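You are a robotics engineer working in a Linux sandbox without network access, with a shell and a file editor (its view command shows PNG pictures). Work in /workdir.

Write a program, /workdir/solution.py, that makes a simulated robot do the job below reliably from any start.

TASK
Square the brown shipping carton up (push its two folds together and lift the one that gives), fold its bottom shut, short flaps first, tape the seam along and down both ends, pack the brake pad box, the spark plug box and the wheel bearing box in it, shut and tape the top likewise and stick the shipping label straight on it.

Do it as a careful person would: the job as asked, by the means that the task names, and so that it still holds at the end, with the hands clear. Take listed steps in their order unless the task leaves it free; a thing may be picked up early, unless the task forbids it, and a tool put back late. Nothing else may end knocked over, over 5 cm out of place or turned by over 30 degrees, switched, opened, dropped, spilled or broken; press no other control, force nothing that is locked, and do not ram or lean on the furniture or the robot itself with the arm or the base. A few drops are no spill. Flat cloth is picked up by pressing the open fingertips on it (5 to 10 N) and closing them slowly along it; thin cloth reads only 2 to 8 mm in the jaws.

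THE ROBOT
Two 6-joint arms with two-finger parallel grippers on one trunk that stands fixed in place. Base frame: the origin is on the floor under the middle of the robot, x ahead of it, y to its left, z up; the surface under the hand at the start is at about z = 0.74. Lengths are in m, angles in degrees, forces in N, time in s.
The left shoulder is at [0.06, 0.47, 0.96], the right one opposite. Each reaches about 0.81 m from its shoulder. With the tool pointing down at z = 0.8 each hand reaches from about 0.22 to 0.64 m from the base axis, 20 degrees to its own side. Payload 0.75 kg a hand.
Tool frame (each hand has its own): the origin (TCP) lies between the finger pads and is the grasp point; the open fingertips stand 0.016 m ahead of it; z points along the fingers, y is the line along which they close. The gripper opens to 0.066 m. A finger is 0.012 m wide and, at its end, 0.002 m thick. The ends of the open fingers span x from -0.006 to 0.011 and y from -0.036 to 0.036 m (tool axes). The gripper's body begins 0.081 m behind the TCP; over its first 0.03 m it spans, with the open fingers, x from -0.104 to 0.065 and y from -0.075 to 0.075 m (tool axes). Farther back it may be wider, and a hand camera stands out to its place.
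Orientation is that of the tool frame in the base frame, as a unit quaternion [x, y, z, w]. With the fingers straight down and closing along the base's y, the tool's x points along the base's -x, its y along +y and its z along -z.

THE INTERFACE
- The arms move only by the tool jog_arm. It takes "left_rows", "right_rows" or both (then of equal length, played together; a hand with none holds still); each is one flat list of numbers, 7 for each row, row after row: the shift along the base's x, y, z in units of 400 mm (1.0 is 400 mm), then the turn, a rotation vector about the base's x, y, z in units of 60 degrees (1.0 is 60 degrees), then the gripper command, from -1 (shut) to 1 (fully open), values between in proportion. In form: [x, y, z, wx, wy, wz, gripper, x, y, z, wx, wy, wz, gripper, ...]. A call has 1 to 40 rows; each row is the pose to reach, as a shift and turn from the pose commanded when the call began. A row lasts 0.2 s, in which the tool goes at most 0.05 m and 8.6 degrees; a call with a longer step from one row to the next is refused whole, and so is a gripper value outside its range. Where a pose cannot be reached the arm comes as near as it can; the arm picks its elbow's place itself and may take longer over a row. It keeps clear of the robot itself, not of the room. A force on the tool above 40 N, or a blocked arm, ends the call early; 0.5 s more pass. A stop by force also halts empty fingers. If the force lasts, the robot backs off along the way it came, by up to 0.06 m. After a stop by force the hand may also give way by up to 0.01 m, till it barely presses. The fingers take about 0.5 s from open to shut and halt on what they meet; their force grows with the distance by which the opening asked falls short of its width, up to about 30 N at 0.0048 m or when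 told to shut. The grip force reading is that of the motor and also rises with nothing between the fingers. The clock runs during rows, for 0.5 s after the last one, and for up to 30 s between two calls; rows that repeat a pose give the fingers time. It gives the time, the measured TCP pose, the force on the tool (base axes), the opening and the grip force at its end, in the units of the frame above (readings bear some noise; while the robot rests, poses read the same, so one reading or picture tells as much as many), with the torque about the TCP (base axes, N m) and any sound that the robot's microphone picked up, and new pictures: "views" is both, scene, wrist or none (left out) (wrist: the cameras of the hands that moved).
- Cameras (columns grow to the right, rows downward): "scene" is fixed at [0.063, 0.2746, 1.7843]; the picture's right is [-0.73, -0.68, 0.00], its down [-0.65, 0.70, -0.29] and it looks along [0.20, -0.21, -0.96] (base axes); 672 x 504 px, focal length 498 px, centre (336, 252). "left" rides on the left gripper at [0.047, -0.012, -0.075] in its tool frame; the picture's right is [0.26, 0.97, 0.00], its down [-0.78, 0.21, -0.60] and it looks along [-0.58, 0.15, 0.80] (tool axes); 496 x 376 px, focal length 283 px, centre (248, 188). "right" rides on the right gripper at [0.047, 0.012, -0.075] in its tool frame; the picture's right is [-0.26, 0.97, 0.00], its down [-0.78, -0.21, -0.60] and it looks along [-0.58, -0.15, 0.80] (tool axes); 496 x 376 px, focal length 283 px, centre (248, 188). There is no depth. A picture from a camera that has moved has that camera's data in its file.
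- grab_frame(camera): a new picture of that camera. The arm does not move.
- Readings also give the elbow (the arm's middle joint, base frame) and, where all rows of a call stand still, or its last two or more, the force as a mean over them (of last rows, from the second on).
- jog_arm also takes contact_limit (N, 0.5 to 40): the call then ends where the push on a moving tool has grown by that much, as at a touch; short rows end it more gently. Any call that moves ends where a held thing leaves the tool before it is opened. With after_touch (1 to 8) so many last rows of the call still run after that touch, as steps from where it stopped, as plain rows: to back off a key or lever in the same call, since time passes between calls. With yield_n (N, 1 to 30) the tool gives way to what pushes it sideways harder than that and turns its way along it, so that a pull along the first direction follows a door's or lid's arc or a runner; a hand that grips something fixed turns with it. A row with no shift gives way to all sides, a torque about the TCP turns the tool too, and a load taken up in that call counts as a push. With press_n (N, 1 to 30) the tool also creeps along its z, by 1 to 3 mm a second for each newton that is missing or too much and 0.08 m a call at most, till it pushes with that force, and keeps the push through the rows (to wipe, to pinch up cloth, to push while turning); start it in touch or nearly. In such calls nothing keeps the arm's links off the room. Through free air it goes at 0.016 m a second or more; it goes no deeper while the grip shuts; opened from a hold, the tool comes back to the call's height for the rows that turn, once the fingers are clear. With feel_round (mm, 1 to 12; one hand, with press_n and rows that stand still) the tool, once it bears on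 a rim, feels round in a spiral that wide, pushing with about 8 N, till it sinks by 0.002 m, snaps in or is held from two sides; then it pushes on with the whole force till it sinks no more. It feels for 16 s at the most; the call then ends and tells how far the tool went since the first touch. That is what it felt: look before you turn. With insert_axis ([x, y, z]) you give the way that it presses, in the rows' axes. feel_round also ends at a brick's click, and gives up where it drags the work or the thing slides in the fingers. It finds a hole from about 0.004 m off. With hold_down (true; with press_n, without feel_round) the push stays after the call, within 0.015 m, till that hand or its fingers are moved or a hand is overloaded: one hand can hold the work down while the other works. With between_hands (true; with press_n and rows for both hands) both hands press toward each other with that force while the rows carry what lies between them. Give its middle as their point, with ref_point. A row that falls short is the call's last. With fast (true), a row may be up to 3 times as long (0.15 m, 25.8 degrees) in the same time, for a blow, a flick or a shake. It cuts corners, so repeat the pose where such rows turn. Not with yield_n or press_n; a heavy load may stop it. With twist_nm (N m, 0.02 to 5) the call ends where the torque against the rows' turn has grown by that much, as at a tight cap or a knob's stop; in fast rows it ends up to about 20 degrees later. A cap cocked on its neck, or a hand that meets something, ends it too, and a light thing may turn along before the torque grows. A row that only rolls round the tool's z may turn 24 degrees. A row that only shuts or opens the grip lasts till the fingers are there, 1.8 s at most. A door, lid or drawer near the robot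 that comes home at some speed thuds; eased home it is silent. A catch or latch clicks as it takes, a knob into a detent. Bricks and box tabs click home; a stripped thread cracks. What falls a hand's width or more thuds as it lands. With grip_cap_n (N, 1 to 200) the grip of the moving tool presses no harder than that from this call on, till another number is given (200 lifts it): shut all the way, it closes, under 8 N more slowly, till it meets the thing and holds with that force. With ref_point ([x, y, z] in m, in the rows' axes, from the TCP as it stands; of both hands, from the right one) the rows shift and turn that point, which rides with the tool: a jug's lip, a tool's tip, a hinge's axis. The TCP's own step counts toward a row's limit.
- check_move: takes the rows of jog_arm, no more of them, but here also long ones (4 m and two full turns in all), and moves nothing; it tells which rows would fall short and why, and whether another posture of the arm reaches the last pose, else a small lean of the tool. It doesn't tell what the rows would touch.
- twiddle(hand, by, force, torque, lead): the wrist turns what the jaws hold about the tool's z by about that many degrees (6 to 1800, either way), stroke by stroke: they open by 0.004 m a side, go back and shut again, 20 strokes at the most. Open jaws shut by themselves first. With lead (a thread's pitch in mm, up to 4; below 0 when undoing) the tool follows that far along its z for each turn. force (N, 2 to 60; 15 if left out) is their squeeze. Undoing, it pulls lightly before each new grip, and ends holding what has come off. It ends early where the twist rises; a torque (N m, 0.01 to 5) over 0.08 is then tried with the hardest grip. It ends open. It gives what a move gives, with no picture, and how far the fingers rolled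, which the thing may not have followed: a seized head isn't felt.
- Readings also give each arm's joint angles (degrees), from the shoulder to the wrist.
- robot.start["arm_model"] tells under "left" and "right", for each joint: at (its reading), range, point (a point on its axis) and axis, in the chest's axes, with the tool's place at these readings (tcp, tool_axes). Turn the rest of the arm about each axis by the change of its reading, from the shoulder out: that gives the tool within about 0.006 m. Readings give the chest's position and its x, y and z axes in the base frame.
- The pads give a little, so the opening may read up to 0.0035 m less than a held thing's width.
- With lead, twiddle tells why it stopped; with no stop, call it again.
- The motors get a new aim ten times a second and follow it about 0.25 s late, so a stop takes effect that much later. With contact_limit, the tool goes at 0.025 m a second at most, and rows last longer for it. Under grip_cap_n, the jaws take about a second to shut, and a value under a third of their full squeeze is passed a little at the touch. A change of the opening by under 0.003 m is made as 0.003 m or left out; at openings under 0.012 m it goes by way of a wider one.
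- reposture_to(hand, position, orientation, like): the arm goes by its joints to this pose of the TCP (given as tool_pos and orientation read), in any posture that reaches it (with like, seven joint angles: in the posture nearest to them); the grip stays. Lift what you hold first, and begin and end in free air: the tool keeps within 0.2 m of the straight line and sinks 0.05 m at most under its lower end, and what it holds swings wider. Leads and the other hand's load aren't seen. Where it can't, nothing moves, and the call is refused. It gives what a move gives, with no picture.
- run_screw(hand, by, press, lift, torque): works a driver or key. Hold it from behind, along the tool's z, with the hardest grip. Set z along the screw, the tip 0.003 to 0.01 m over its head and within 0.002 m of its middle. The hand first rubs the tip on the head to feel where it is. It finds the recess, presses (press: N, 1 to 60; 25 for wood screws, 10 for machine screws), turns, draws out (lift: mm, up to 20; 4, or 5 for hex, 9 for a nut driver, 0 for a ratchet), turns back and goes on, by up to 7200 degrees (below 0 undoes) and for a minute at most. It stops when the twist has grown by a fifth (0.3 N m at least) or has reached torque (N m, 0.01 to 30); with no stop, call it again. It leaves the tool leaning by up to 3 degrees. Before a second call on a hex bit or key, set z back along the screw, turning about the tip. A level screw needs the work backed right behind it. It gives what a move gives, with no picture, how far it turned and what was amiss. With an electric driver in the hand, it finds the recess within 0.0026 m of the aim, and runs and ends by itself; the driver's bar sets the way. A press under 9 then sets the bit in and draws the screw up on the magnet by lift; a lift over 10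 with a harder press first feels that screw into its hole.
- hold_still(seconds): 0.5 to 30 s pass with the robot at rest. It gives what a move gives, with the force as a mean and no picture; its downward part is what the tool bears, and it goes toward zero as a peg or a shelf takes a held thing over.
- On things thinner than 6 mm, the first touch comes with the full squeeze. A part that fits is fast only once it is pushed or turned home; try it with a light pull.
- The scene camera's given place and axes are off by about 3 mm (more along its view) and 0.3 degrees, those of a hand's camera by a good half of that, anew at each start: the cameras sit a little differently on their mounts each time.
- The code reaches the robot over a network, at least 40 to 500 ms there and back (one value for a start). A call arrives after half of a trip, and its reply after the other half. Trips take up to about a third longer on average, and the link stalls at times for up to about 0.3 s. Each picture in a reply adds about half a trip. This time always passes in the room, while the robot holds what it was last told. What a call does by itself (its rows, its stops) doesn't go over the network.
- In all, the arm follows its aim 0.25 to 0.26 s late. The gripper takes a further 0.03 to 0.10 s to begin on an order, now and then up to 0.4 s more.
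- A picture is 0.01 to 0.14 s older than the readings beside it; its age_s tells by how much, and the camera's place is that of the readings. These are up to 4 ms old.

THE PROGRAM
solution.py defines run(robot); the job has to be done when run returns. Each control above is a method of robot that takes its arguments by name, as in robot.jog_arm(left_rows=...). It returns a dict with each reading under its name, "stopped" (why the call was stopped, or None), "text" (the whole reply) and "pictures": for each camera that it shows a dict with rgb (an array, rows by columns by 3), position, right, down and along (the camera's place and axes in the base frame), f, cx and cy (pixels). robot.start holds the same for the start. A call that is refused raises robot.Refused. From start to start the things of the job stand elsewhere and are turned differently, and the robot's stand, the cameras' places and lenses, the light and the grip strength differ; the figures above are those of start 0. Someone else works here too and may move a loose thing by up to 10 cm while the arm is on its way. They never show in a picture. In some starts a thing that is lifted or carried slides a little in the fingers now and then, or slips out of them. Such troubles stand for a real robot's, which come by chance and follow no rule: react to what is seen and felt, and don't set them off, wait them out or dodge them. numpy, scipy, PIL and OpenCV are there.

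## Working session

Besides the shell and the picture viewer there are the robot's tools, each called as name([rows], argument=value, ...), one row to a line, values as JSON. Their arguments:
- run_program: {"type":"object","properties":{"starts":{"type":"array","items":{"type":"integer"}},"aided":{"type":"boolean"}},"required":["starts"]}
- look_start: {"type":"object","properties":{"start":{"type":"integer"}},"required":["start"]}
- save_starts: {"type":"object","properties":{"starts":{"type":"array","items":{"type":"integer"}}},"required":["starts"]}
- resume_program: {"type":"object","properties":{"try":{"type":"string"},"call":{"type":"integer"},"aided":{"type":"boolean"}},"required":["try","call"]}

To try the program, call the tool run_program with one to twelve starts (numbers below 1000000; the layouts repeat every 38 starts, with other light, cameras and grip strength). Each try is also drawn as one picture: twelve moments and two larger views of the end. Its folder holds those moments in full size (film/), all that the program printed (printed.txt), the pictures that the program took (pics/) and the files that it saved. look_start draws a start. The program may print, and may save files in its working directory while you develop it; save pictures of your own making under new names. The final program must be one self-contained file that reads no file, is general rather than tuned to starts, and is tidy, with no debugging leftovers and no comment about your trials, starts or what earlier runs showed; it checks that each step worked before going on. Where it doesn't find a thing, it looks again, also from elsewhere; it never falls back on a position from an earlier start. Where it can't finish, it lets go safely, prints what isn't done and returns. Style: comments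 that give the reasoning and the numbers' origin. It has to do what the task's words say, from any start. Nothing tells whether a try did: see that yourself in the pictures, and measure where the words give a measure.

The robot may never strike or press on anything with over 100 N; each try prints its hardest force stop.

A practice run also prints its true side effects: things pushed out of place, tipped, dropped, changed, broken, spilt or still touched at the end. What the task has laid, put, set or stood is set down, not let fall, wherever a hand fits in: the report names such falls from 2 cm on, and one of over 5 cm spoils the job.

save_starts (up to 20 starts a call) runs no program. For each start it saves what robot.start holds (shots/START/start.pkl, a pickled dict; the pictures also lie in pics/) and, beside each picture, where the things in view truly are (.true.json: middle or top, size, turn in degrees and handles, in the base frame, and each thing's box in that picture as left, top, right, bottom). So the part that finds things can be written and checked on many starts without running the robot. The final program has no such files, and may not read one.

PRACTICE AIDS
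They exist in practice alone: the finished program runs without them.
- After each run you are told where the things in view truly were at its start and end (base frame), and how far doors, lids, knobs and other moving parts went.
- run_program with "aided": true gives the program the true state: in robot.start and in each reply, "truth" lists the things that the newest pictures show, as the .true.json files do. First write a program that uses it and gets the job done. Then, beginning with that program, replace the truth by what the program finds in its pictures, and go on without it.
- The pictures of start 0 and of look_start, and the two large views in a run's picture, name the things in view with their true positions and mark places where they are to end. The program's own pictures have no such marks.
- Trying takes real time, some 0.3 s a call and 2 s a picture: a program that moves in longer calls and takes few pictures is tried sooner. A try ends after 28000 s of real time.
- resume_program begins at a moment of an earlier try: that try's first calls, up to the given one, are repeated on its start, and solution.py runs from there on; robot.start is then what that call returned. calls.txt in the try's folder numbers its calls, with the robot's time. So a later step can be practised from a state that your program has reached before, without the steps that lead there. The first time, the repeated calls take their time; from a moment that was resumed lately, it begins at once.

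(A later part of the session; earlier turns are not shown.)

```bash
cd /workdir; cat src/p3_eyes.py; cat src/dbg.py src/dbg_eyes.py
```

```text
# ------------------------------------------------------------------ seeing

# Colours as the logarithms of red over green, blue over green and green, less those of the green
# table. That takes out the light and each camera's cast. Read off pictures of the things.
TONES = {'table': [(0, 0, 0), (0, 0, -0.8)], 'card': [(0.43, -0.08, -0.15), (0.42, -0.06, -0.8)], 'tape': [(0.63, -0.36, -0.3)],
         'red': [(1.15, 0.14, -0.8), (0.7, 0.2, -0.2)], 'yellow': [(0.36, -0.95, 0.3), (0.28, -0.5, 0.2)],
         'blue': [(-0.3, 0.8, -0.5), (0.0, 0.55, -0.1)], 'white': [(0.21, 0.24, 0.5)], 'dark': [(0.2, 0.28, -0.8)]}
BOX_COLOURS = {'brake pad box': 'red', 'spark plug box': 'yellow', 'wheel bearing box': 'blue'}


class View:
    """A picture, sorted by colour, with its camera."""

    def __init__(self, picture):
        self.eye = np.array(picture['position'], float)
        self.axes = np.array([picture[k] for k in ('right', 'down', 'along')], float)
        self.focal, self.middle = picture['f'], np.array([picture['cx'], picture['cy']]) - 0.5
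        logs = np.log(cv2.GaussianBlur(np.asarray(picture['rgb'], np.float32), (0, 0), 0.7) + 4)
        tone = np.dstack([logs[..., 0] - logs[..., 1], logs[..., 2] - logs[..., 1], logs[..., 1]])
        sample = tone[::4, ::4].reshape(-1, 3)
        sample = sample[sample[:, 2] > 3.6]
        green = sample[:, 0] + 0.5 * sample[:, 1] + 0.5 * np.abs(sample[:, 1] - sample[:, 0] + 0.16)
        table = np.median(sample[green < np.percentile(green, 12)], axis=0)
        for _ in range(2):
            table = np.median(sample[np.linalg.norm(sample[:, :2] - table[:2], axis=1) < 0.12], axis=0)
        self.tone = tone - table
        self.rgb = np.asarray(picture['rgb'])  # DEBUG
        self.unlike = {name: np.min([np.linalg.norm((self.tone - t) * [1, 1, 0.25], axis=2) for t in tones], axis=0)
                       for name, tones in TONES.items()}

    def mask(self, *names):
        """For each pixel, from 0 to 1, how far it has one of these colours rather than another."""
        own = np.min([self.unlike[n] for n in names], axis=0)
        other = np.min([d for n, d in self.unlike.items() if n not in names], axis=0)
        return np.clip(0.5 + (other - own) / 0.3, 0, 1).astype(np.float32)

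    def pixels(self, points):
        seen = (points - self.eye) @ self.axes.T
        return self.middle + self.focal * seen[..., :2] / np.maximum(seen[..., 2:], 0.01)

    def sample(self, mask, points):
        return lookup(mask, self.pixels(points))

    def plan(self, mask, spot, along, across, height):
        """The mask as seen from straight above, on a grid of distances from a spot."""
        return self.sample(mask, spot(0, 0, height) + np.multiply.outer(along, spot.u)[:, None] + np.multiply.outer(across, spot.v))

    def search(self, parts, turns, near=None, within=0.15):
        """The spot at which a thing matches best, and how well, from 0 to 1. Each part is a mask,
        the height at which it lies, and a function that tells whether a place is on it or in the
        margin round it (1 and -1)."""
        step, origin = 0.005, Spot((0, 0), 0)
        xs, ys = np.arange(0.1, 0.85, step), np.arange(-0.7, 0.7, step)
        plans = [self.plan(mask, origin, xs, ys, height) for mask, height, _ in parts]
        allowed = 1 if near is None else np.hypot(xs[:, None] - near.centre[0], ys - near.centre[1]) < within
        x, y = np.mgrid[-56:57, -56:57] * step
        best = -np.inf, None
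        for yaw in turns:
            score = 0
            for plan, (_, _, shape) in zip(plans, parts):
                kernel = shape(x * cos(yaw) + y * sin(yaw), y * cos(yaw) - x * sin(yaw))
                kernel = (kernel > 0) / np.sum(kernel > 0) - (kernel < 0) / max(np.sum(kernel < 0), 1)
                score = score + cv2.filter2D(plan, -1, kernel, borderType=cv2.BORDER_CONSTANT) * allowed / len(parts)
            i, j = np.unravel_index(score.argmax(), score.shape)
            best = max(best, (score[i, j], Spot((xs[i], ys[j]), yaw)), key=lambda b: b[0])
        return best[::-1]

    def outline(self, bodies):
        """Points on the outline of convex bodies, each given by its corners: the two corners
        that a point lies between, how far along, and the outward normal in the picture."""
        cover, rows, first = np.zeros(self.tone.shape[:2], np.float32), [], 0
        for body in bodies:
            seen = self.pixels(body)
            hull = cv2.convexHull(seen.astype(np.float32), returnPoints=False)[:, 0]
            cv2.fillConvexPoly(cover, np.int32(np.clip(seen[hull], -2000, 2000) * 16), 1, shift=4)
            for a, b in zip(hull, np.roll(hull, 1)):
                run = seen[b] - seen[a]
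                count = min(int(np.linalg.norm(run) / 2.5), 40)
                for share in (np.arange(count) + 0.5) / max(count, 1):
                    normal = unit([run[1], -run[0]])
                    normal *= np.sign(normal @ (seen[a] - seen.mean(axis=0)))
                    rows.append((first + a, first + b, share, *normal, *(seen[a] + share * run + 2 * normal)))
            first += len(body)
        rows = np.array(rows).reshape(-1, 7)
        rows = rows[lookup(1 - cover, rows[:, 5:]) > 0.5]
        return rows[:, 0].astype(int), rows[:, 1].astype(int), rows[:, 2:3], rows[:, 3:5]

    def fit(self, mask, bodies, guess, spread, reach=0.02):
        """Shift the figures of bodies(*figures) till the outline lies on the mask's edges. Spread is
        how far each figure may be off; reach, in m, how far edges are sought at first. Gives the
        figures and the share of the outline that was found where it should be."""
        figures, guess, spread = np.array(guess, float), np.array(guess, float), np.array(spread, float)
        scale = self.focal / np.linalg.norm(np.vstack(bodies(*figures)).mean(axis=0) - self.eye)
        for window in np.geomspace(max(reach * scale, 3), 2.5, 6):
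            a, b, share, normals = self.outline(bodies(*figures))
            if len(a) < 10:
                return figures, 0.0

            def places(figures):
                points = np.vstack(bodies(*figures))
                return self.pixels(points[a] + share * (points[b] - points[a]))

            offsets, now = np.arange(-window - 2, window + 2.1, 0.25), places(figures)
            profile = lookup(mask, now[:, None] + offsets[:, None] * normals[:, None])
            step = ndimage.correlate1d(profile, np.r_[np.linspace(0, 1, 8), 0, np.linspace(-1, 0, 8)] / 4, axis=1)[:, 8:-8]
            found = offsets[8:-8][(step - 0.25 * np.abs(offsets[8:-8]) / window).argmax(axis=1)]
            good = step.max(axis=1) > 0.4
            edges = now + found[:, None] * normals

            def misses(figures):
                return np.r_[((places(figures) - edges) * normals).sum(axis=1)[good], (figures - guess) / spread]

            figures = optimize.least_squares(misses, figures, x_scale=spread, loss='cauchy', f_scale=window / 3, max_nfev=8).x
        return figures, np.sum(np.abs(misses(figures)[:-len(figures)]) < 1.5) / len(a)


def lookup(image, pixels):
    return ndimage.map_coordinates(image, np.moveaxis(pixels[..., ::-1], -1, 0), order=1)


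def oblong(length, width, margin, along=0.0, across=0.0):
    def shape(x, y):
        beyond = np.maximum(np.abs(x - along) - length / 2, np.abs(y - across) - width / 2)
        return 2 * (beyond < 0) - 1 * (beyond < margin)
    return shape


def ring(inner, outer):
    def shape(x, y):
        radius = np.hypot(x - GUN_HUB[0], y - GUN_HUB[1])
        return 1 * ((radius >= inner) & (radius < outer))
    return shape


def cuboid(spot, length, width, foot, top):
    return spot.centre + corners([-length / 2, length / 2], [-width / 2, width / 2], [foot, top]) @ rot(Z, spot.yaw).T


def flat_bodies(x, y, yaw):
    return [cuboid(Spot((x, y), yaw), 2 * FLAT_SPAN + 0.002, 2 * FLAT_DEPTH, TABLE + 0.004, TABLE + 0.010)]


def carton_bodies(spot, corner, hinge, short, long):
    """The four walls down to the table, and the upper flaps at their angles from upright."""
    side, end = spot.u, heading(spot.yaw + corner)
    bodies = []
    for out, half, run, length, angle, top in ((side, HALF_LONG, end, HALF_WIDE, short, hinge - BOARD),
                                               (end, HALF_WIDE, side, HALF_LONG, long, hinge)):
        for sign in (-1, 1):
            crease = spot(0, 0, top) + sign * (half + BOARD) * out + np.outer([-1, 1], (length + 0.002) * run)
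            bodies += [np.vstack([crease, crease + (TABLE - top) * Z]),
                       np.vstack([crease, crease + FLAP * (cos(angle) * Z - sin(angle) * sign * out)])]
    return bodies


def gun_bodies(x, y, yaw, rise=0.0):
    """The red parts of the gun: its handle and the hub of its roll."""
    spot = Spot((x, y), yaw)
    hub = np.array([spot(GUN_HUB[0] + HUB_RADIUS * cos(a), GUN_HUB[1] + HUB_RADIUS * sin(a), 0.796) for a in range(0, 360, 20)])
    return [cuboid(spot.moved(-0.089, -0.017), 0.128, 0.022, GUN_MIDDLE - 0.014, GUN_MIDDLE + 0.014) + rise * Z, hub + rise * Z]


def find_flat(view):
    card = view.mask('card')
    spot, match = view.search([(card, TABLE + 0.008, oblong(2 * FLAT_SPAN, 2 * FLAT_DEPTH, 0.025))], range(-180, 0, 6))
    (x, y, yaw), share = view.fit(card, flat_bodies, (*spot.centre[:2], spot.yaw), (0.03, 0.03, 10))
    return Spot((x, y), yaw), share


def find_standing(view, near, hinge, flaps):
    """The standing carton, the angle between its walls, and how much of its outline fits."""
    card, best = view.mask('card', 'tape'), (None, None, -1)

    def bodies(x, y, yaw, corner, long):
        return carton_bodies(Spot((x, y), yaw), corner, hinge, flaps[0], long)

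    for along, across, turn in [(0, 0, 0), (0, 0, -20), (0, 0, 20), (0.05, 0, 0), (-0.05, 0, 0), (0, 0.05, 0), (0, -0.05, 0), (0, 0, -45), (0, 0, 45), (0, 0, 90)]:
        start = near.moved(along, across, turn)
        (x, y, yaw, corner, _), share = view.fit(card, bodies, (*start.centre[:2], start.yaw, 90, flaps[1]), (0.04, 0.04, 15, 6, 3), 0.04)
        best = max(best, (Spot((x, y), yaw), corner, share), key=lambda b: b[2])
        if best[2] > 0.8:
            break
    view.fitted = carton_bodies(best[0], best[1], hinge, *flaps)  # DEBUG
    return best


def find_roller(view, spot, height):
    """How far the tape round the gun's roller lies from where it should hang."""
    def bodies(along, across):
        return [cuboid(spot.moved(along, across), 2 * ROLLER_RADIUS, TAPE_WIDTH, height - 0.008, height + 0.008)]

    tape = view.mask('tape')
    (along, across), share = max((view.fit(tape, bodies, (0, v), (0.012, 0.02), 0.015) for v in (0, -0.02, 0.02)), key=lambda f: f[1])
    print('roller', round(along, 4), round(across, 4), round(share, 2))  # DEBUG
    keep(view, bodies(along, across))  # DEBUG
    if share < 0.35:
        raise Trouble("the gun's roller is not where it should be")
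    return along * spot.u + across * spot.v


def find_gun(view, near=None):
    red = view.mask('red')
    spot, match = view.search([(red, GUN_MIDDLE + 0.01, oblong(0.128, 0.026, 0.015, -0.089, -0.017)), (red, 0.796, ring(0, 0.035)),
                               (view.mask('tape'), 0.796, ring(0.041, 0.055))], range(-180, 180, 8), near)
    (x, y, yaw), share = view.fit(red, gun_bodies, (*spot.centre[:2], spot.yaw), (0.02, 0.02, 10), 0.012)
    return Spot((x, y), yaw), share * (match > 0.4)


def find_box(view, name, near=None):
    length, width, height = BOXES[name]
    own, printed = view.mask(BOX_COLOURS[name]), view.mask(BOX_COLOURS[name], 'white')
    spot, match = view.search([(own, TABLE + height, oblong(length, width, 0)), (printed, TABLE + height, oblong(length, width, 0.015)),
                               (view.mask('table'), TABLE + height, lambda x, y: 1 * (oblong(length, width, 0.02)(x, y) < 0))],
                              range(-90, 90, 10), near)
    (x, y, yaw), share = view.fit(printed, lambda x, y, yaw: [cuboid(Spot((x, y), yaw), length, width, TABLE, TABLE + height)],
                                  (*spot.centre[:2], spot.yaw), (0.02, 0.02, 15), 0.012)
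    return Spot((x, y), yaw), share * (match > 0.4)


def find_label(view, near=None):
    """Its yaw points from the end that stands out over the feeder to the other."""
    top, white = TABLE + FEEDER[2], view.mask('white')
    spot, match = view.search([(white, top, oblong(*LABEL, 0.02)), (view.mask('dark', 'white'), top, oblong(*FEEDER[:2], 0.03, FEEDER_BEHIND))],
                              range(-180, 180, 8), near)
    (x, y, yaw), share = view.fit(white, lambda x, y, yaw: [cuboid(Spot((x, y), yaw), *LABEL, top, top)],
                                  (*spot.centre[:2], spot.yaw), (0.02, 0.02, 10), 0.012)
    return Spot((x, y), yaw), share * (match > 0.4)


def find_thing(view, name, gun=None):
    return find_gun(view) if name == 'gun' else find_label(view) if name == 'label' else find_box(view, name)


def find_table_edge(view):
    """The table's front edge runs along y."""
    xs = np.arange(0.1, 0.45, 0.002)
    green = view.plan(view.mask('table'), Spot((0, 0), 0), xs, np.arange(-0.55, 0.55, 0.005), TABLE).mean(axis=1)
    return xs[3 + (green[6:] - green[:-6]).argmax()]

# ---- debug helpers
import pickle, traceback
np.set_printoptions(linewidth=200, suppress=True, precision=4)
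CLIPS = []; SHOTS = []
def clips():
    if CLIPS: print('CLIP', len(CLIPS), CLIPS[len(CLIPS) // 2]); CLIPS.clear()
def remark(r):
    rem = [l for l in r['text'].split('\n') if l and not l.startswith(('left_', 'right_', 'chest', 'time_s', 'left joints', 'right joints', 'stops so far', 'heard: rip', 'heard: snap'))]
    if rem: print('REMARK', r['time_s'], rem)
def short_names(r):
    return {t['name'].replace('brown shipping carton', 'C').replace(' flap', '').replace('bottom', 'bot').replace('C ', ''): t for t in r.get('truth', [])}
def truth(rig, cam='scene'):
    r = rig.robot.grab_frame(camera=cam); SHOTS.append((cam, np.asarray(r['pictures'][cam]['position']).tolist(), int(np.asarray(r['pictures'][cam]['rgb'], int).sum()), r.get('truth')))
    return short_names(r)
def corner(T):
    for k, f in (('left wall', 0), ('right wall', 0), ('back wall', 1)):
        if k in T: return 180 - T[k]['now'] if f else T[k]['now']
def state(rig, cam='scene', names=(), T=None):
    T = T or truth(rig, cam); c = T.get('C', {})
    print('  t', rig.time, 'ang', corner(T), c.get('centre'), 'yaw', c.get('yaw'), 'tilt', c.get('tilt'), {k: round(v['now']) for k, v in sorted(T.items()) if k.endswith(('top', 'bot')) and abs(v['now']) > 2},
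          [(k[:5], v.get('centre'), v.get('yaw'), v.get('tilt')) for k, v in T.items() if any(n in k for n in names)] or '')
    return T
def show(*arms):
    for a in arms: print(' ', a.name[0], 'lag', np.round(a.lag() * 1000).astype(int), 'F', np.round(a.force).astype(int), 'at', np.round(a.point(), 3), 'q', np.round(a.joints).astype(int), end='')
    print()
def resumed(rig):
    for a in rig.arms:
        if rig.robot.start[a.name + '_grasp_force'] > 8: a.grip = 0
def guarded(f):
    def run(robot):
        try: f(robot)
        except Exception: print(traceback.format_exc()[-900:])
        pickle.dump(SHOTS, open('truths.pkl', 'wb')); print('\n' * 3 + ' ' * 3000)
    return run
def _check(self, what, cam='scene', *names):
    print('--', what, end=' '); show(*self.arms); state(self.rig, cam, names)
def _check_gun(self, what, top):
    c, R = self.carton, self.right; T = truth(self.rig); g = T.get('red tape gun'); F = np.c_[c.u, c.v, Z]
    G = R.axes @ GUN_SEAT.T; I = lambda x: ' '.join('%d' % round(v) for v in x); true = ''
    mid = [np.array(T[k]['centre']) + 0.122 * c.u * np.sign((c.centre - T[k]['centre']) @ c.u) for k in ('left wall', 'right wall') if k in T]
    if mid: self.mid = mid[0] * [1, 1, 0]
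    mid = getattr(self, 'mid', c.centre)
    if g:
        d = unit(np.array(g['centre']) - g['handles'][0]); z = unit(G[:, 2] - d * (G[:, 2] @ d)); Gt = np.c_[d, np.cross(z, d), z] @ rot(Z, -10.3)
        true = 'TRUE %s psi %.0f' % (I(1000 * (g['centre'] + Gt @ GUN_ROLLER - mid - top * Z) @ F), math.degrees(math.atan2(Gt[:, 0] @ c.u, -Gt[2, 0])))
    print('--', what if isinstance(what, str) else I(np.array(what) * [1000, 1000, 1, 1, 1][:len(what)]), '| rol', I(1000 * (R.point() - c(0, 0, top)) @ F), '| lag', I(1000 * R.lag() @ F), '| F', I(R.force @ F), '| psi', round(math.degrees(math.atan2(G[:, 0] @ c.u, -G[2, 0]))),
          true, '| box', I(1000 * (mid - c.centre) @ F[:, :2]), 'w%.1f' % (1000 * R.width), ''.join(h[0] for h in self.rig.heard))
Job.check, Job.check_gun = _check, _check_gun
def face(d, o, a, b, w, h, px=0.0005):
    i, j = np.meshgrid(np.arange(w / px), np.arange(h / px)); P = o + i[..., None] * px * a + j[..., None] * px * b - d['position']
    z = P @ d['along']; return cv2.remap(np.ascontiguousarray(d['rgb']), (d['cx'] + d['f'] * (P @ d['right']) / z - 0.5).astype('f4'), (d['cy'] + d['f'] * (P @ d['down']) / z - 0.5).astype('f4'), cv2.INTER_CUBIC)
KEPT = [0]
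def keep(view, bodies):
    im = cv2.resize(view.rgb[..., ::-1], None, fx=2, fy=2, interpolation=cv2.INTER_CUBIC); P = np.vstack(bodies); a, b, t, n = view.outline(bodies)
    for p in view.pixels(P[a] + t * (P[b] - P[a])): cv2.circle(im, (int(2 * p[0] + 1), int(2 * p[1] + 1)), 1, (255, 255, 0), -1)
    if im.shape[1] > 1000:
        c = np.clip(np.int32(2 * view.pixels(P.mean(0))), [248, 188], [im.shape[1] - 248, im.shape[0] - 188]); im = im[c[1] - 188:c[1] + 188, c[0] - 248:c[0] + 248]
    else: im = cv2.resize(im, None, fx=0.5, fy=0.5, interpolation=cv2.INTER_AREA)
    KEPT[0] += 1; cv2.imwrite('fit%02d.jpg' % KEPT[0], im)
def _report(self, name, spot, share, corner_=None):
    T = short_names(self.rig.last); t = None; more = ''
    if name == 'carton':
        yaw = next((T[k]['yaw'] for k in ('C', 'inside') if k in T), None)
        for p, q in (('left wall', 'right wall'), ('C', 'back wall')):
            if p in T and q in T and yaw is not None: t = Spot((np.array(T[p]['centre']) + T[q]['centre']) / 2, yaw); break
        more = 'corner %.1f true %s' % (corner_, corner(T)) + ' ' + str({k: round(v['now']) for k, v in sorted(T.items()) if k.endswith(('top', 'bot')) and abs(v['now']) > 2})
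    elif name != 'flat':
        k = {'gun': 'red tape gun', 'label': 'shipping label'}.get(name, name)
        if k in T: t = Spot(T[k]['centre'], T[k]['yaw'] + 90 * (name == 'label'))
    print('SEE', name[:6], spot, '%.2f' % share, '' if t is None else 'err %.0f %.0f %.0f' % (*(1000 * (spot.centre - t.centre)[:2]), wrap(spot.yaw - t.yaw, 90)), more)
def _show_tape(self, view):
    c, top = self.carton, self.hinge + BOARD; KEPT[0] += 1
    cv2.imwrite('fit%02d.jpg' % KEPT[0], face(self.rig.last['pictures']['scene'], c(-0.2, 0.15, top), c.u, -c.v, 0.3968, 0.3008, 0.0008)[..., ::-1])
Job.report, Job.show_tape, Job.keep = _report, _show_tape, staticmethod(keep)
def do(job, first=0, last=99):
    for what, step in job.steps()[first:last]:
        print('=====', what, job.rig.time); step()
```

```bash
cd /workdir; sed -n 1,330p src/p4_job.py
```

```text
# ------------------------------------------------------------------ the job

GUN_SEAT = tilt(0, 41, 180)
OPEN_FLAPS, SHORT_SHUT, RESTING, SHUT = (0, 0), (94, 0), (94, 53), (94, 90)     # the short and long flaps' angles


class Job:
    def __init__(self, robot):
        self.rig = Rig(robot)
        self.left, self.right = self.arms = self.rig.arms
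        self.things = {}        # where the loose things were last seen
        self.carton = self.corner = self.work = self.edge = self.gun_home = None
        self.hinge = BOTTOM_UP

    def both(self, poses, steps, **options):
        """Move both hands through poses(*step), which gives a waypoint for each."""
        way = [poses(*step) for step in steps]
        self.rig.move({arm: [w[arm] for w in way] for arm in way[0]}, **{'touching': True, 'turn': 20, 'speed': 0.05, **options})

    def rise(self, height, *arms):
        self.rig.move({arm: (np.r_[arm.aim[0][:2], max(arm.aim[0][2], height)], None, None, np.zeros(3))
                       for arm in arms or self.arms})

    def park(self, *arms):
        """From here the arms hide nothing on the table from the scene camera."""
        poses = {arm: (np.array([0.22, 0.58 * arm.side, 1.06]), tilt(35 * arm.side, 0), OPEN) for arm in arms or self.arms}
        away = {arm: pose for arm, pose in poses.items() if np.linalg.norm(arm.pos - pose[0]) > 0.03}
        if away:
            self.rig.travel(away)

    def obstacles(self, *but):
        return [block for name, spot in self.things.items() if name not in but for block in blocks(name, spot)]

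    # -------------------------------------------------------------- looking

    def scene(self):
        """A picture of the table with the arms out of the way."""
        self.park()
        return View(self.rig.look())

    def survey(self):
        view = self.scene()
        self.edge = find_table_edge(view)
        # Here both arms reach every step of the work, and the carton does not tip over the table's edge.
        self.work = Spot((max(0.35, self.edge + 0.095), 0.005), -21)
        for name in ('gun', 'label', *BOXES):
            spot, share = find_thing(view, name, self.things.get('gun'))
            self.report(name, spot, share)  # DEBUG
            if share > 0.3:
                self.things[name] = spot
        return view

    def locate(self, name):
        """Where a loose thing is now. What the scene camera can't see is sought with the hands' cameras."""
        def views():
            yield self.scene()
            for x, y in ((0.3, 0.3), (0.4, 0.42), (0.42, 0.22), (0.3, -0.3), (0.42, -0.3)):
                arm = self.left if y > 0 else self.right
                self.park(*(a for a in self.arms if a is not arm))
                self.rig.travel({arm: (np.array([x, y, 1.05]), tilt(0, -10), OPEN)})
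                yield View(self.rig.look(arm.name))

        for view in views():
            spot, share = find_thing(view, name, self.things.get('gun'))
            self.report(name, spot, share)  # DEBUG
            if share > 0.45:
                self.things[name] = spot
                return spot
        raise Trouble(f'the {name} is not to be seen')

    def look_closely(self, arm, colours, bodies, point):
        """Find a thing, given as its bodies where it is thought to be, with the camera of the hand that
        is about to take it. That cancels the errors of the scene camera and of the arm's readings.
        Gives what to add to a point of the thing, and to its yaw, to get the hand's aim."""
        def shifted(*figures):
            turn = turned(np.eye(3), figures[3:])
            return [point + figures[:3] + (body - point) @ turn.T for body in bodies]

        view = View(self.rig.look(arm.name))
        mask, spread = view.mask(*colours), (0.02, 0.02, 0.008, 3, 3, 6)
        figures, share = view.fit(mask, shifted, np.zeros(6), spread, 0.025)
        print('close', np.round(figures[:3] * 1000), np.round(figures[3:], 1), round(share, 2))  # DEBUG
        self.keep(view, shifted(*figures))  # DEBUG
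        if share < 0.45 or np.linalg.norm(figures[:3]) > 0.035:
            raise Trouble('it is not where it was seen')
        return arm.pos + (point + figures[:3] - arm.pos) @ turned(np.eye(3), figures[3:]) - point, figures[5]

    def find_carton(self, flaps, near=None, view=None):
        view = view or self.scene()
        spot, corner, share = find_standing(view, near or self.carton, self.hinge, flaps)
        keep(view, view.fitted)  # DEBUG
        self.report('carton', spot, share, corner)  # DEBUG
        if share < 0.55:
            raise Trouble('the carton does not stand as it should')
        self.carton, self.corner = spot, corner
        return spot

    # -------------------------------------------------------------- squaring

    def square(self):
        view = self.survey()
        for _ in range(3):
            flat, share = find_flat(view)
            self.report('flat', flat, share)  # DEBUG
            if share < 0.5:
                raise Trouble('the flat carton is not to be seen')
            goal = self.room_to_square(flat)
            if np.linalg.norm(goal.centre - flat.centre) < 0.001 and abs(goal.yaw - flat.yaw) < 0.1:
                break
            print('goal', goal)  # DEBUG
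            self.slide_flat(flat, goal)
            view = self.survey()
        self.stand_up(find_flat(view)[0])
        self.find_carton(OPEN_FLAPS, Spot((0.39, 0), -110))

    def in_folds(self, edge, corner, tipped, lean_left, lean_right, pitch, newtons, outside=0.0, raised=(0, 0)):
        """Poses with the outer fingertips in the grooves of the two folds, pushing toward each other.
        Edge is the middle of the carton's far edge, over which it is tipped; corner is the angle
        between its walls. The grip is some 25 mm on the near side of the middle, so that edge stays down."""
        frame = rot(Z, edge.yaw + 90) @ rot(Y, tipped)
        diagonal = np.array([0, -2 * HALF_LONG - 2 * HALF_WIDE * cos(corner), 2 * HALF_WIDE * sin(corner)])
        fold = edge(diagonal[1] / 2, 0, TABLE) + frame @ [-FLAT_DEPTH - 0.024 - 0.004 * sin(tipped), 0, 0.003]
        poses = {}
        for arm, place, lean, up in zip(self.arms, (fold, fold + frame @ diagonal), (lean_left, lean_right), raised):
            axes = frame @ tilt(-90 * arm.side, lean, -90 * arm.side) @ rot(Y, -pitch)
            inward = arm.side * frame @ unit(diagonal)
            point = place - outside * inward + (up * cos(tipped) + np.interp(tipped, [30, 50, 75, 90], [0, 0.012, 0.012, 0])) * Z
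            poses[arm] = (*at(point, axes, jaw(axes, -inward)), OPEN, newtons * inward)
        return poses

    def room_to_square(self, flat):
        """The place near the flat carton's own at which the hands get at both folds."""
        obstacles, origin = self.obstacles(), Spot((0, 0), 0)
        steps = [(2, 0, 22, 18, 0, 0, 0.02), (22, 0, 30, 22, 0, 0)]
        hands = np.vstack([hand_points(*pose) for step in steps for pose in self.in_folds(origin.moved(0, FLAT_DEPTH), *step).values()])
        hands = hands[hands[:, 2] < TABLE + 0.11]
        board = np.vstack([corners(np.linspace(-1, 1, 21), [-1, 1], [0]), corners([-1, 1], np.linspace(-1, 1, 15), [0])])
        board = board * [FLAT_SPAN, FLAT_DEPTH, 0] + (TABLE + 0.005) * Z

        def placed(spot, points):
            return spot.centre + points @ rot(Z, spot.yaw).T

        def cost(spot):
            edge = placed(spot, board)
            short = (max(0, 0.012 - clearance(placed(spot, hands), obstacles))
                     + max(0, 0.010 - clearance(np.vstack([edge, placed(flat.toward(spot, 0.5), board)]), obstacles))
                     + max(0, edge[:, 0].max() - farthest) + max(0, self.edge - 0.02 - edge[:, 0].min()))
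            moved = np.linalg.norm(spot.centre - flat.centre) + 0.002 * abs(spot.yaw - flat.yaw)
            return short + 0.03 * moved + 0.003 * (moved > 0) + 0.0005 * max(0, abs(spot.yaw + 90) - 10)

        farthest = max(0.56, placed(flat, board)[:, 0].max())       # the leaflet's stand begins at 0.59
        self.cost = cost  # DEBUG
        return min((Spot(flat.centre + [dx, dy, 0], yaw) for dx in np.arange(-5, 4) * 0.025
                    for dy in np.arange(-7, 8) * 0.012 for yaw in [flat.yaw, *range(-104, -75, 7)]), key=cost)

    def slide_flat(self, start, goal):
        """The pads grip the board better than the table does, as long as the hands are upright."""
        def on_top(spot, height, newtons):
            return {arm: (*at(spot(-0.12 * arm.side, 0, TABLE + height), tilt(spot.yaw + 90, 0)), OPEN, -newtons * Z) for arm in self.arms}

        self.rig.travel(on_top(start, 0.12, 0))
        self.rig.place(on_top(start, 0.03, 0))
        self.both(on_top, [(start, 0.01, 0), (start, 0.01, 6)], speed=0.03)
        self.both(on_top, [(goal, 0.01, 6), (goal, 0.01, 0), (goal, 0.03, 0)], speed=0.04, turn=10)
        self.rise(TABLE + 0.15)

    def stand_up(self, flat):
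        """Push the folds together while lifting the right one, stand the carton on its top flaps,
        and squeeze it on past square, for its creases spring back by a third."""
        rig, start = self.rig, flat.moved(0, FLAT_DEPTH)

        def beside(outside, raised):
            return self.in_folds(start, 2, 0, 22, 18, 0, 0, outside, raised)

        rig.travel(beside(0.02, (0.13, 0.13)))
        rig.place(beside(0.02, (0.015, 0.012)), speed=0.1)
        rig.move(beside(0.02, (-0.008, -0.016)), speed=0.02, touching=True)
        # Where the fingertips read when they are on the table tells their true height.
        table = [(arm.pos + arm.axes @ jaw(arm.axes, arm.side * Y))[2] - TABLE for arm in self.arms]
        print('table', np.round(table, 4))  # DEBUG
        raised = (table[0], table[1])
        for outside in (0.016, 0.012, 0.008, 0.004):
            rig.move(beside(outside, raised), speed=0.02)

        def hold(edge, *step):
            return self.in_folds(edge, *step, 0.002, raised)

        def edge(x, y=-0.005, yaw=-90):
            return Spot((x, y), yaw)

        for steps in ([(start, 2, 0, 22, 18, 0, 0), (start, 2, 0, 22, 18, 0, 14), (start, 8, 0, 24, 20, 0, 14)],
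                      [(start, 16, 0, 27, 22, 0, 13), (start, 22, 0, 30, 22, 0, 12)],
                      [(start.toward(edge(0.38), 0.1), 25, 10, 38, 24, 0, 9), (start.toward(edge(0.38), 0.45), 29, 20, 48, 30, 5, 6)],
                      [(edge(0.385), 34, 30, 57, 38, 10, 5), (edge(0.365), 39, 40, 66, 46, 15, 4)],
                      [(edge(0.37), 44, 50, 75, 54, 20, 4), (edge(0.38), 49, 60, 84, 61, 25, 3.5)],
                      [(edge(0.395), 54, 70, 92, 67, 30, 3)],
                      [(edge(0.405), 58, 80, 98, 71, 35, 3), (edge(0.40), 62, 90, 100, 73, 40, 3)],
                      [(edge(0.355, 0.02, -105), 70, 90, 105, 65, 40, 3), (edge(0.33, 0.03, -115), 90, 90, 115, 50, 40, 3)],
                      [(edge(0.33, 0.035, -120), 105, 90, 122, 42, 40, 3), (edge(0.335, 0.035, -125), 120, 90, 130, 35, 40, 3),
                       (edge(0.335, 0.035, -127), 130, 90, 133, 32, 40, 4)]):
            self.both(hold, steps)
            self.check(steps[-1][1:3])  # DEBUG
        self.both(hold, [(edge(0.335, 0.035, yaw), corner, 90, 130, 35, 40, 0) for corner, yaw in ((105, -120), (80, -113), (40, -100))])
        self.rise(BOTTOM_UP + FLAP + 0.06)
        self.check('squared')  # DEBUG

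    # -------------------------------------------------------------- flaps

    def fold_short_flaps(self):
        """Both at once, so that the pushes cancel. A level push would shear the carton, whose
        corners are softer than the flaps' creases, so the fold is begun from above: the sloping
        back of a finger slides down the flap's edge. A crease springs back by 44 degrees, so the
        flaps are held well below level, or the long flaps would jam on them."""
        carton, rig, hinge = self.find_carton(OPEN_FLAPS), self.rig, self.hinge

        def hands(angle, lean, back=0.0, newtons=4, gap=BOARD):
            """With back, the flap's edge lies that far up the finger; else the tip is on its face.
            The hands' rails pass each other only if the jaws are open or the hands lean outward."""
            poses, opening = {}, OPEN * (angle < 55)
            for arm in self.arms:
                out = -arm.side * carton.u
                point, normal = on_flap(carton, out, hinge, angle, FLAP if back else 0.055, gap)
                # Slanted by 13 degrees, the lump on the hand's side passes inside the upright long flap.
                axes = rot(carton.u, 13) @ tilt(azimuth(-out), lean, -90 * arm.side)
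                push = -newtons * (unit(out + Z) if back else normal)
                poses[arm] = (*at(point, axes, jaw(axes, -out, back, opening)), opening, push)
            return poses

        plough = [(0, -12, 0.010, 0), (5, -12, 0.014, 3), (15, -12, 0.020, 3), (25, -12, 0.025, 3), (36, -12, 0, 3)]
        press = [(55, 12), (72, 16), (90, 17), (106, 16), (122, 14), (138, 9), (153, 2)]
        start = hands(0, -12, 0.01, 0, 0.02)
        rig.travel({arm: [(start[arm][0] + 0.04 * Z, start[arm][1], OPEN)] + [hands(*s)[arm] for s in press] for arm in self.arms})
        rig.place(start, speed=0.08)
        self.both(hands, plough, speed=0.025)
        self.check('plough')  # DEBUG
        self.both(hands, press[:1], turn=10)
        self.check('shut')  # DEBUG
        self.both(hands, press[1:])
        self.check('deep')  # DEBUG
        rig.wait(14)
        self.both(hands, [(*s, 0, 0) for s in press[-2:0:-1]], speed=0.08)
        self.rise(hinge + FLAP + 0.05)
        self.check('short done')  # DEBUG

    def fold_long_flaps(self):
        """Both at once with the shut fingertips, and held shut long enough for the creases to set.
        They spring back to about 50 degrees, from where one hand can press both down."""
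        carton, rig, hinge = self.find_carton(SHORT_SHUT), self.rig, self.hinge
        extra = {arm: np.zeros(3) for arm in self.arms}

        def hands(angle, radius, share=1.0, gap=BOARD):
            poses = {}
            for arm in self.arms:
                out = arm.side * carton.v
                point, normal = on_flap(carton, out, hinge, angle, radius, gap)
                axes = tilt(azimuth(-out) + 40 * (arm is self.left), np.interp(angle, [55, 82], [45, 50]))
                edge = TIP - 0.006 * np.clip(5 * axes[:, 0] @ normal, -1, 1) * X
                moment = 0.4 * min(angle / 44, 1)       # N m, as a crease resists
                poses[arm] = (*at(point, axes, edge), 0.0, share * (extra[arm] - moment / radius * normal))
            return poses

        steps = [(10, 0.066), (20, 0.065), (30, 0.064), (42, 0.063), (55, 0.062), (70, 0.061), (82, 0.060), (90, 0.060)]
        rig.travel({arm: [hands(0, 0.125, 0, 0.035)[arm]] + [hands(*s)[arm] for s in steps] for arm in self.arms})
        rig.place(hands(0, 0.066, 0, 0.024), speed=0.08)
        self.both(hands, [(0, 0.066)], speed=0.02)
        for step in steps:
            self.both(hands, [step], speed=0.03 if step[0] < 60 else 0.05)
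            self.check(step)  # DEBUG
            for arm in self.arms:       # creases differ: add the push that the hand's lag shows to be missing
                extra[arm] += 0.6 * np.linalg.solve(arm.give() + 0.001 * np.eye(3), arm.lag())
        rig.wait(14)
        self.both(hands, [(80, 0.06, 0.6), (65, 0.06, 0.25), (50, 0.06, 0), (30, 0.06, 0), (30, 0.075, 0, 0.03)])
        self.rise(hinge + FLAP + 0.05)
        self.check('long done')  # DEBUG

    # -------------------------------------------------------------- turning the carton

    def bring_to_work(self):
        """Pinch a long flap and move the carton by it. The hands reach the long flaps and the seam
        only when the seam points away from the robot."""
        rig, hand = self.rig, self.right

        def pinch(carton, height, opening):
            return carton(0, -HALF_WIDE, self.hinge + height), tilt(carton.yaw + 180, 22), opening

        for _ in range(3):
            start = self.find_carton(OPEN_FLAPS)
            if np.linalg.norm(start.centre - self.work.centre) < 0.016 and abs(start.yaw - self.work.yaw) < 5:
                return
            way = [pinch(start.toward(self.work, f), 0.0685, 0.0) for f in np.linspace(0, 1, 11)]
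            rig.travel({hand: [pinch(start, 0.135, OPEN)] + way})
            rig.place({hand: pinch(start, 0.0675, OPEN)}, speed=0.08)
            rig.grip(hand, 0)
            rig.move({hand: way}, turn=20, speed=0.05, touching=True)
            rig.grip(hand, 0.04)
            self.rise(self.hinge + 0.135, hand)
            self.carton = self.work
        self.find_carton(OPEN_FLAPS)

    def turn_over(self):
        """Two quarter turns between the hands, with a new grip in between. The finger pads hold
        on the walls only while the hands are within about 12 degrees of square to them."""
        carton, rig, work = self.find_carton(SHUT), self.rig, self.work

        def clamp(grip, height, angle, gap, newtons):
            poses = {}
            for arm in self.arms:
                out = arm.side * grip.v
                pitch = np.interp(angle, [-18, 20, 72, 162], [10, 0, -8, -13] if arm is self.left else [10, 5, 0, -6])
                axes = rot(grip.v, angle + 7 * arm.side) @ tilt(azimuth(-out), 90) @ rot(Y, pitch)
                poses[arm] = (*at(grip(0, 0, TABLE + height) + (HALF_WIDE + BOARD + gap) * out, axes), OPEN, -newtons * out)
            return poses

        def quarter(start, before, end, after, angle):
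            rig.place(clamp(start, before, angle, 0.02, 0))
            self.both(clamp, [(start, before, angle, 0, 0), (start, before, angle, 0, 9)], speed=0.03)
            # Following this height, the edge over which the carton tips stays 22 mm above the table.
            self.both(clamp, [(start.toward(end, f), before * cos(90 * f) + after * sin(90 * f) + 0.022, angle - 90 * f, 0, 9)
                              for f in np.linspace(0, 1, 7)], speed=0.06, turn=25)
            self.both(clamp, [(end, after - 0.008, angle - 90, 0, 9), (end, after - 0.008, angle - 90, 0, 0),
                              (end, after, angle - 90, 0.02, 0)], speed=0.03)
            self.check('quarter')  # DEBUG

        start, midway = carton.moved(0.015), work.moved(-0.025, 0, 6)
        end = work.moved(-0.020, 0, 3)
        rig.travel({arm: [clamp(start, 0.235, 162, 0.03, 0)[arm]] + [clamp(start, 0.145, a, 0, 0)[arm] for a in range(162, -19, -15)]
                    for arm in self.arms})
        quarter(start, 0.145, midway, 0.139, 162)
```

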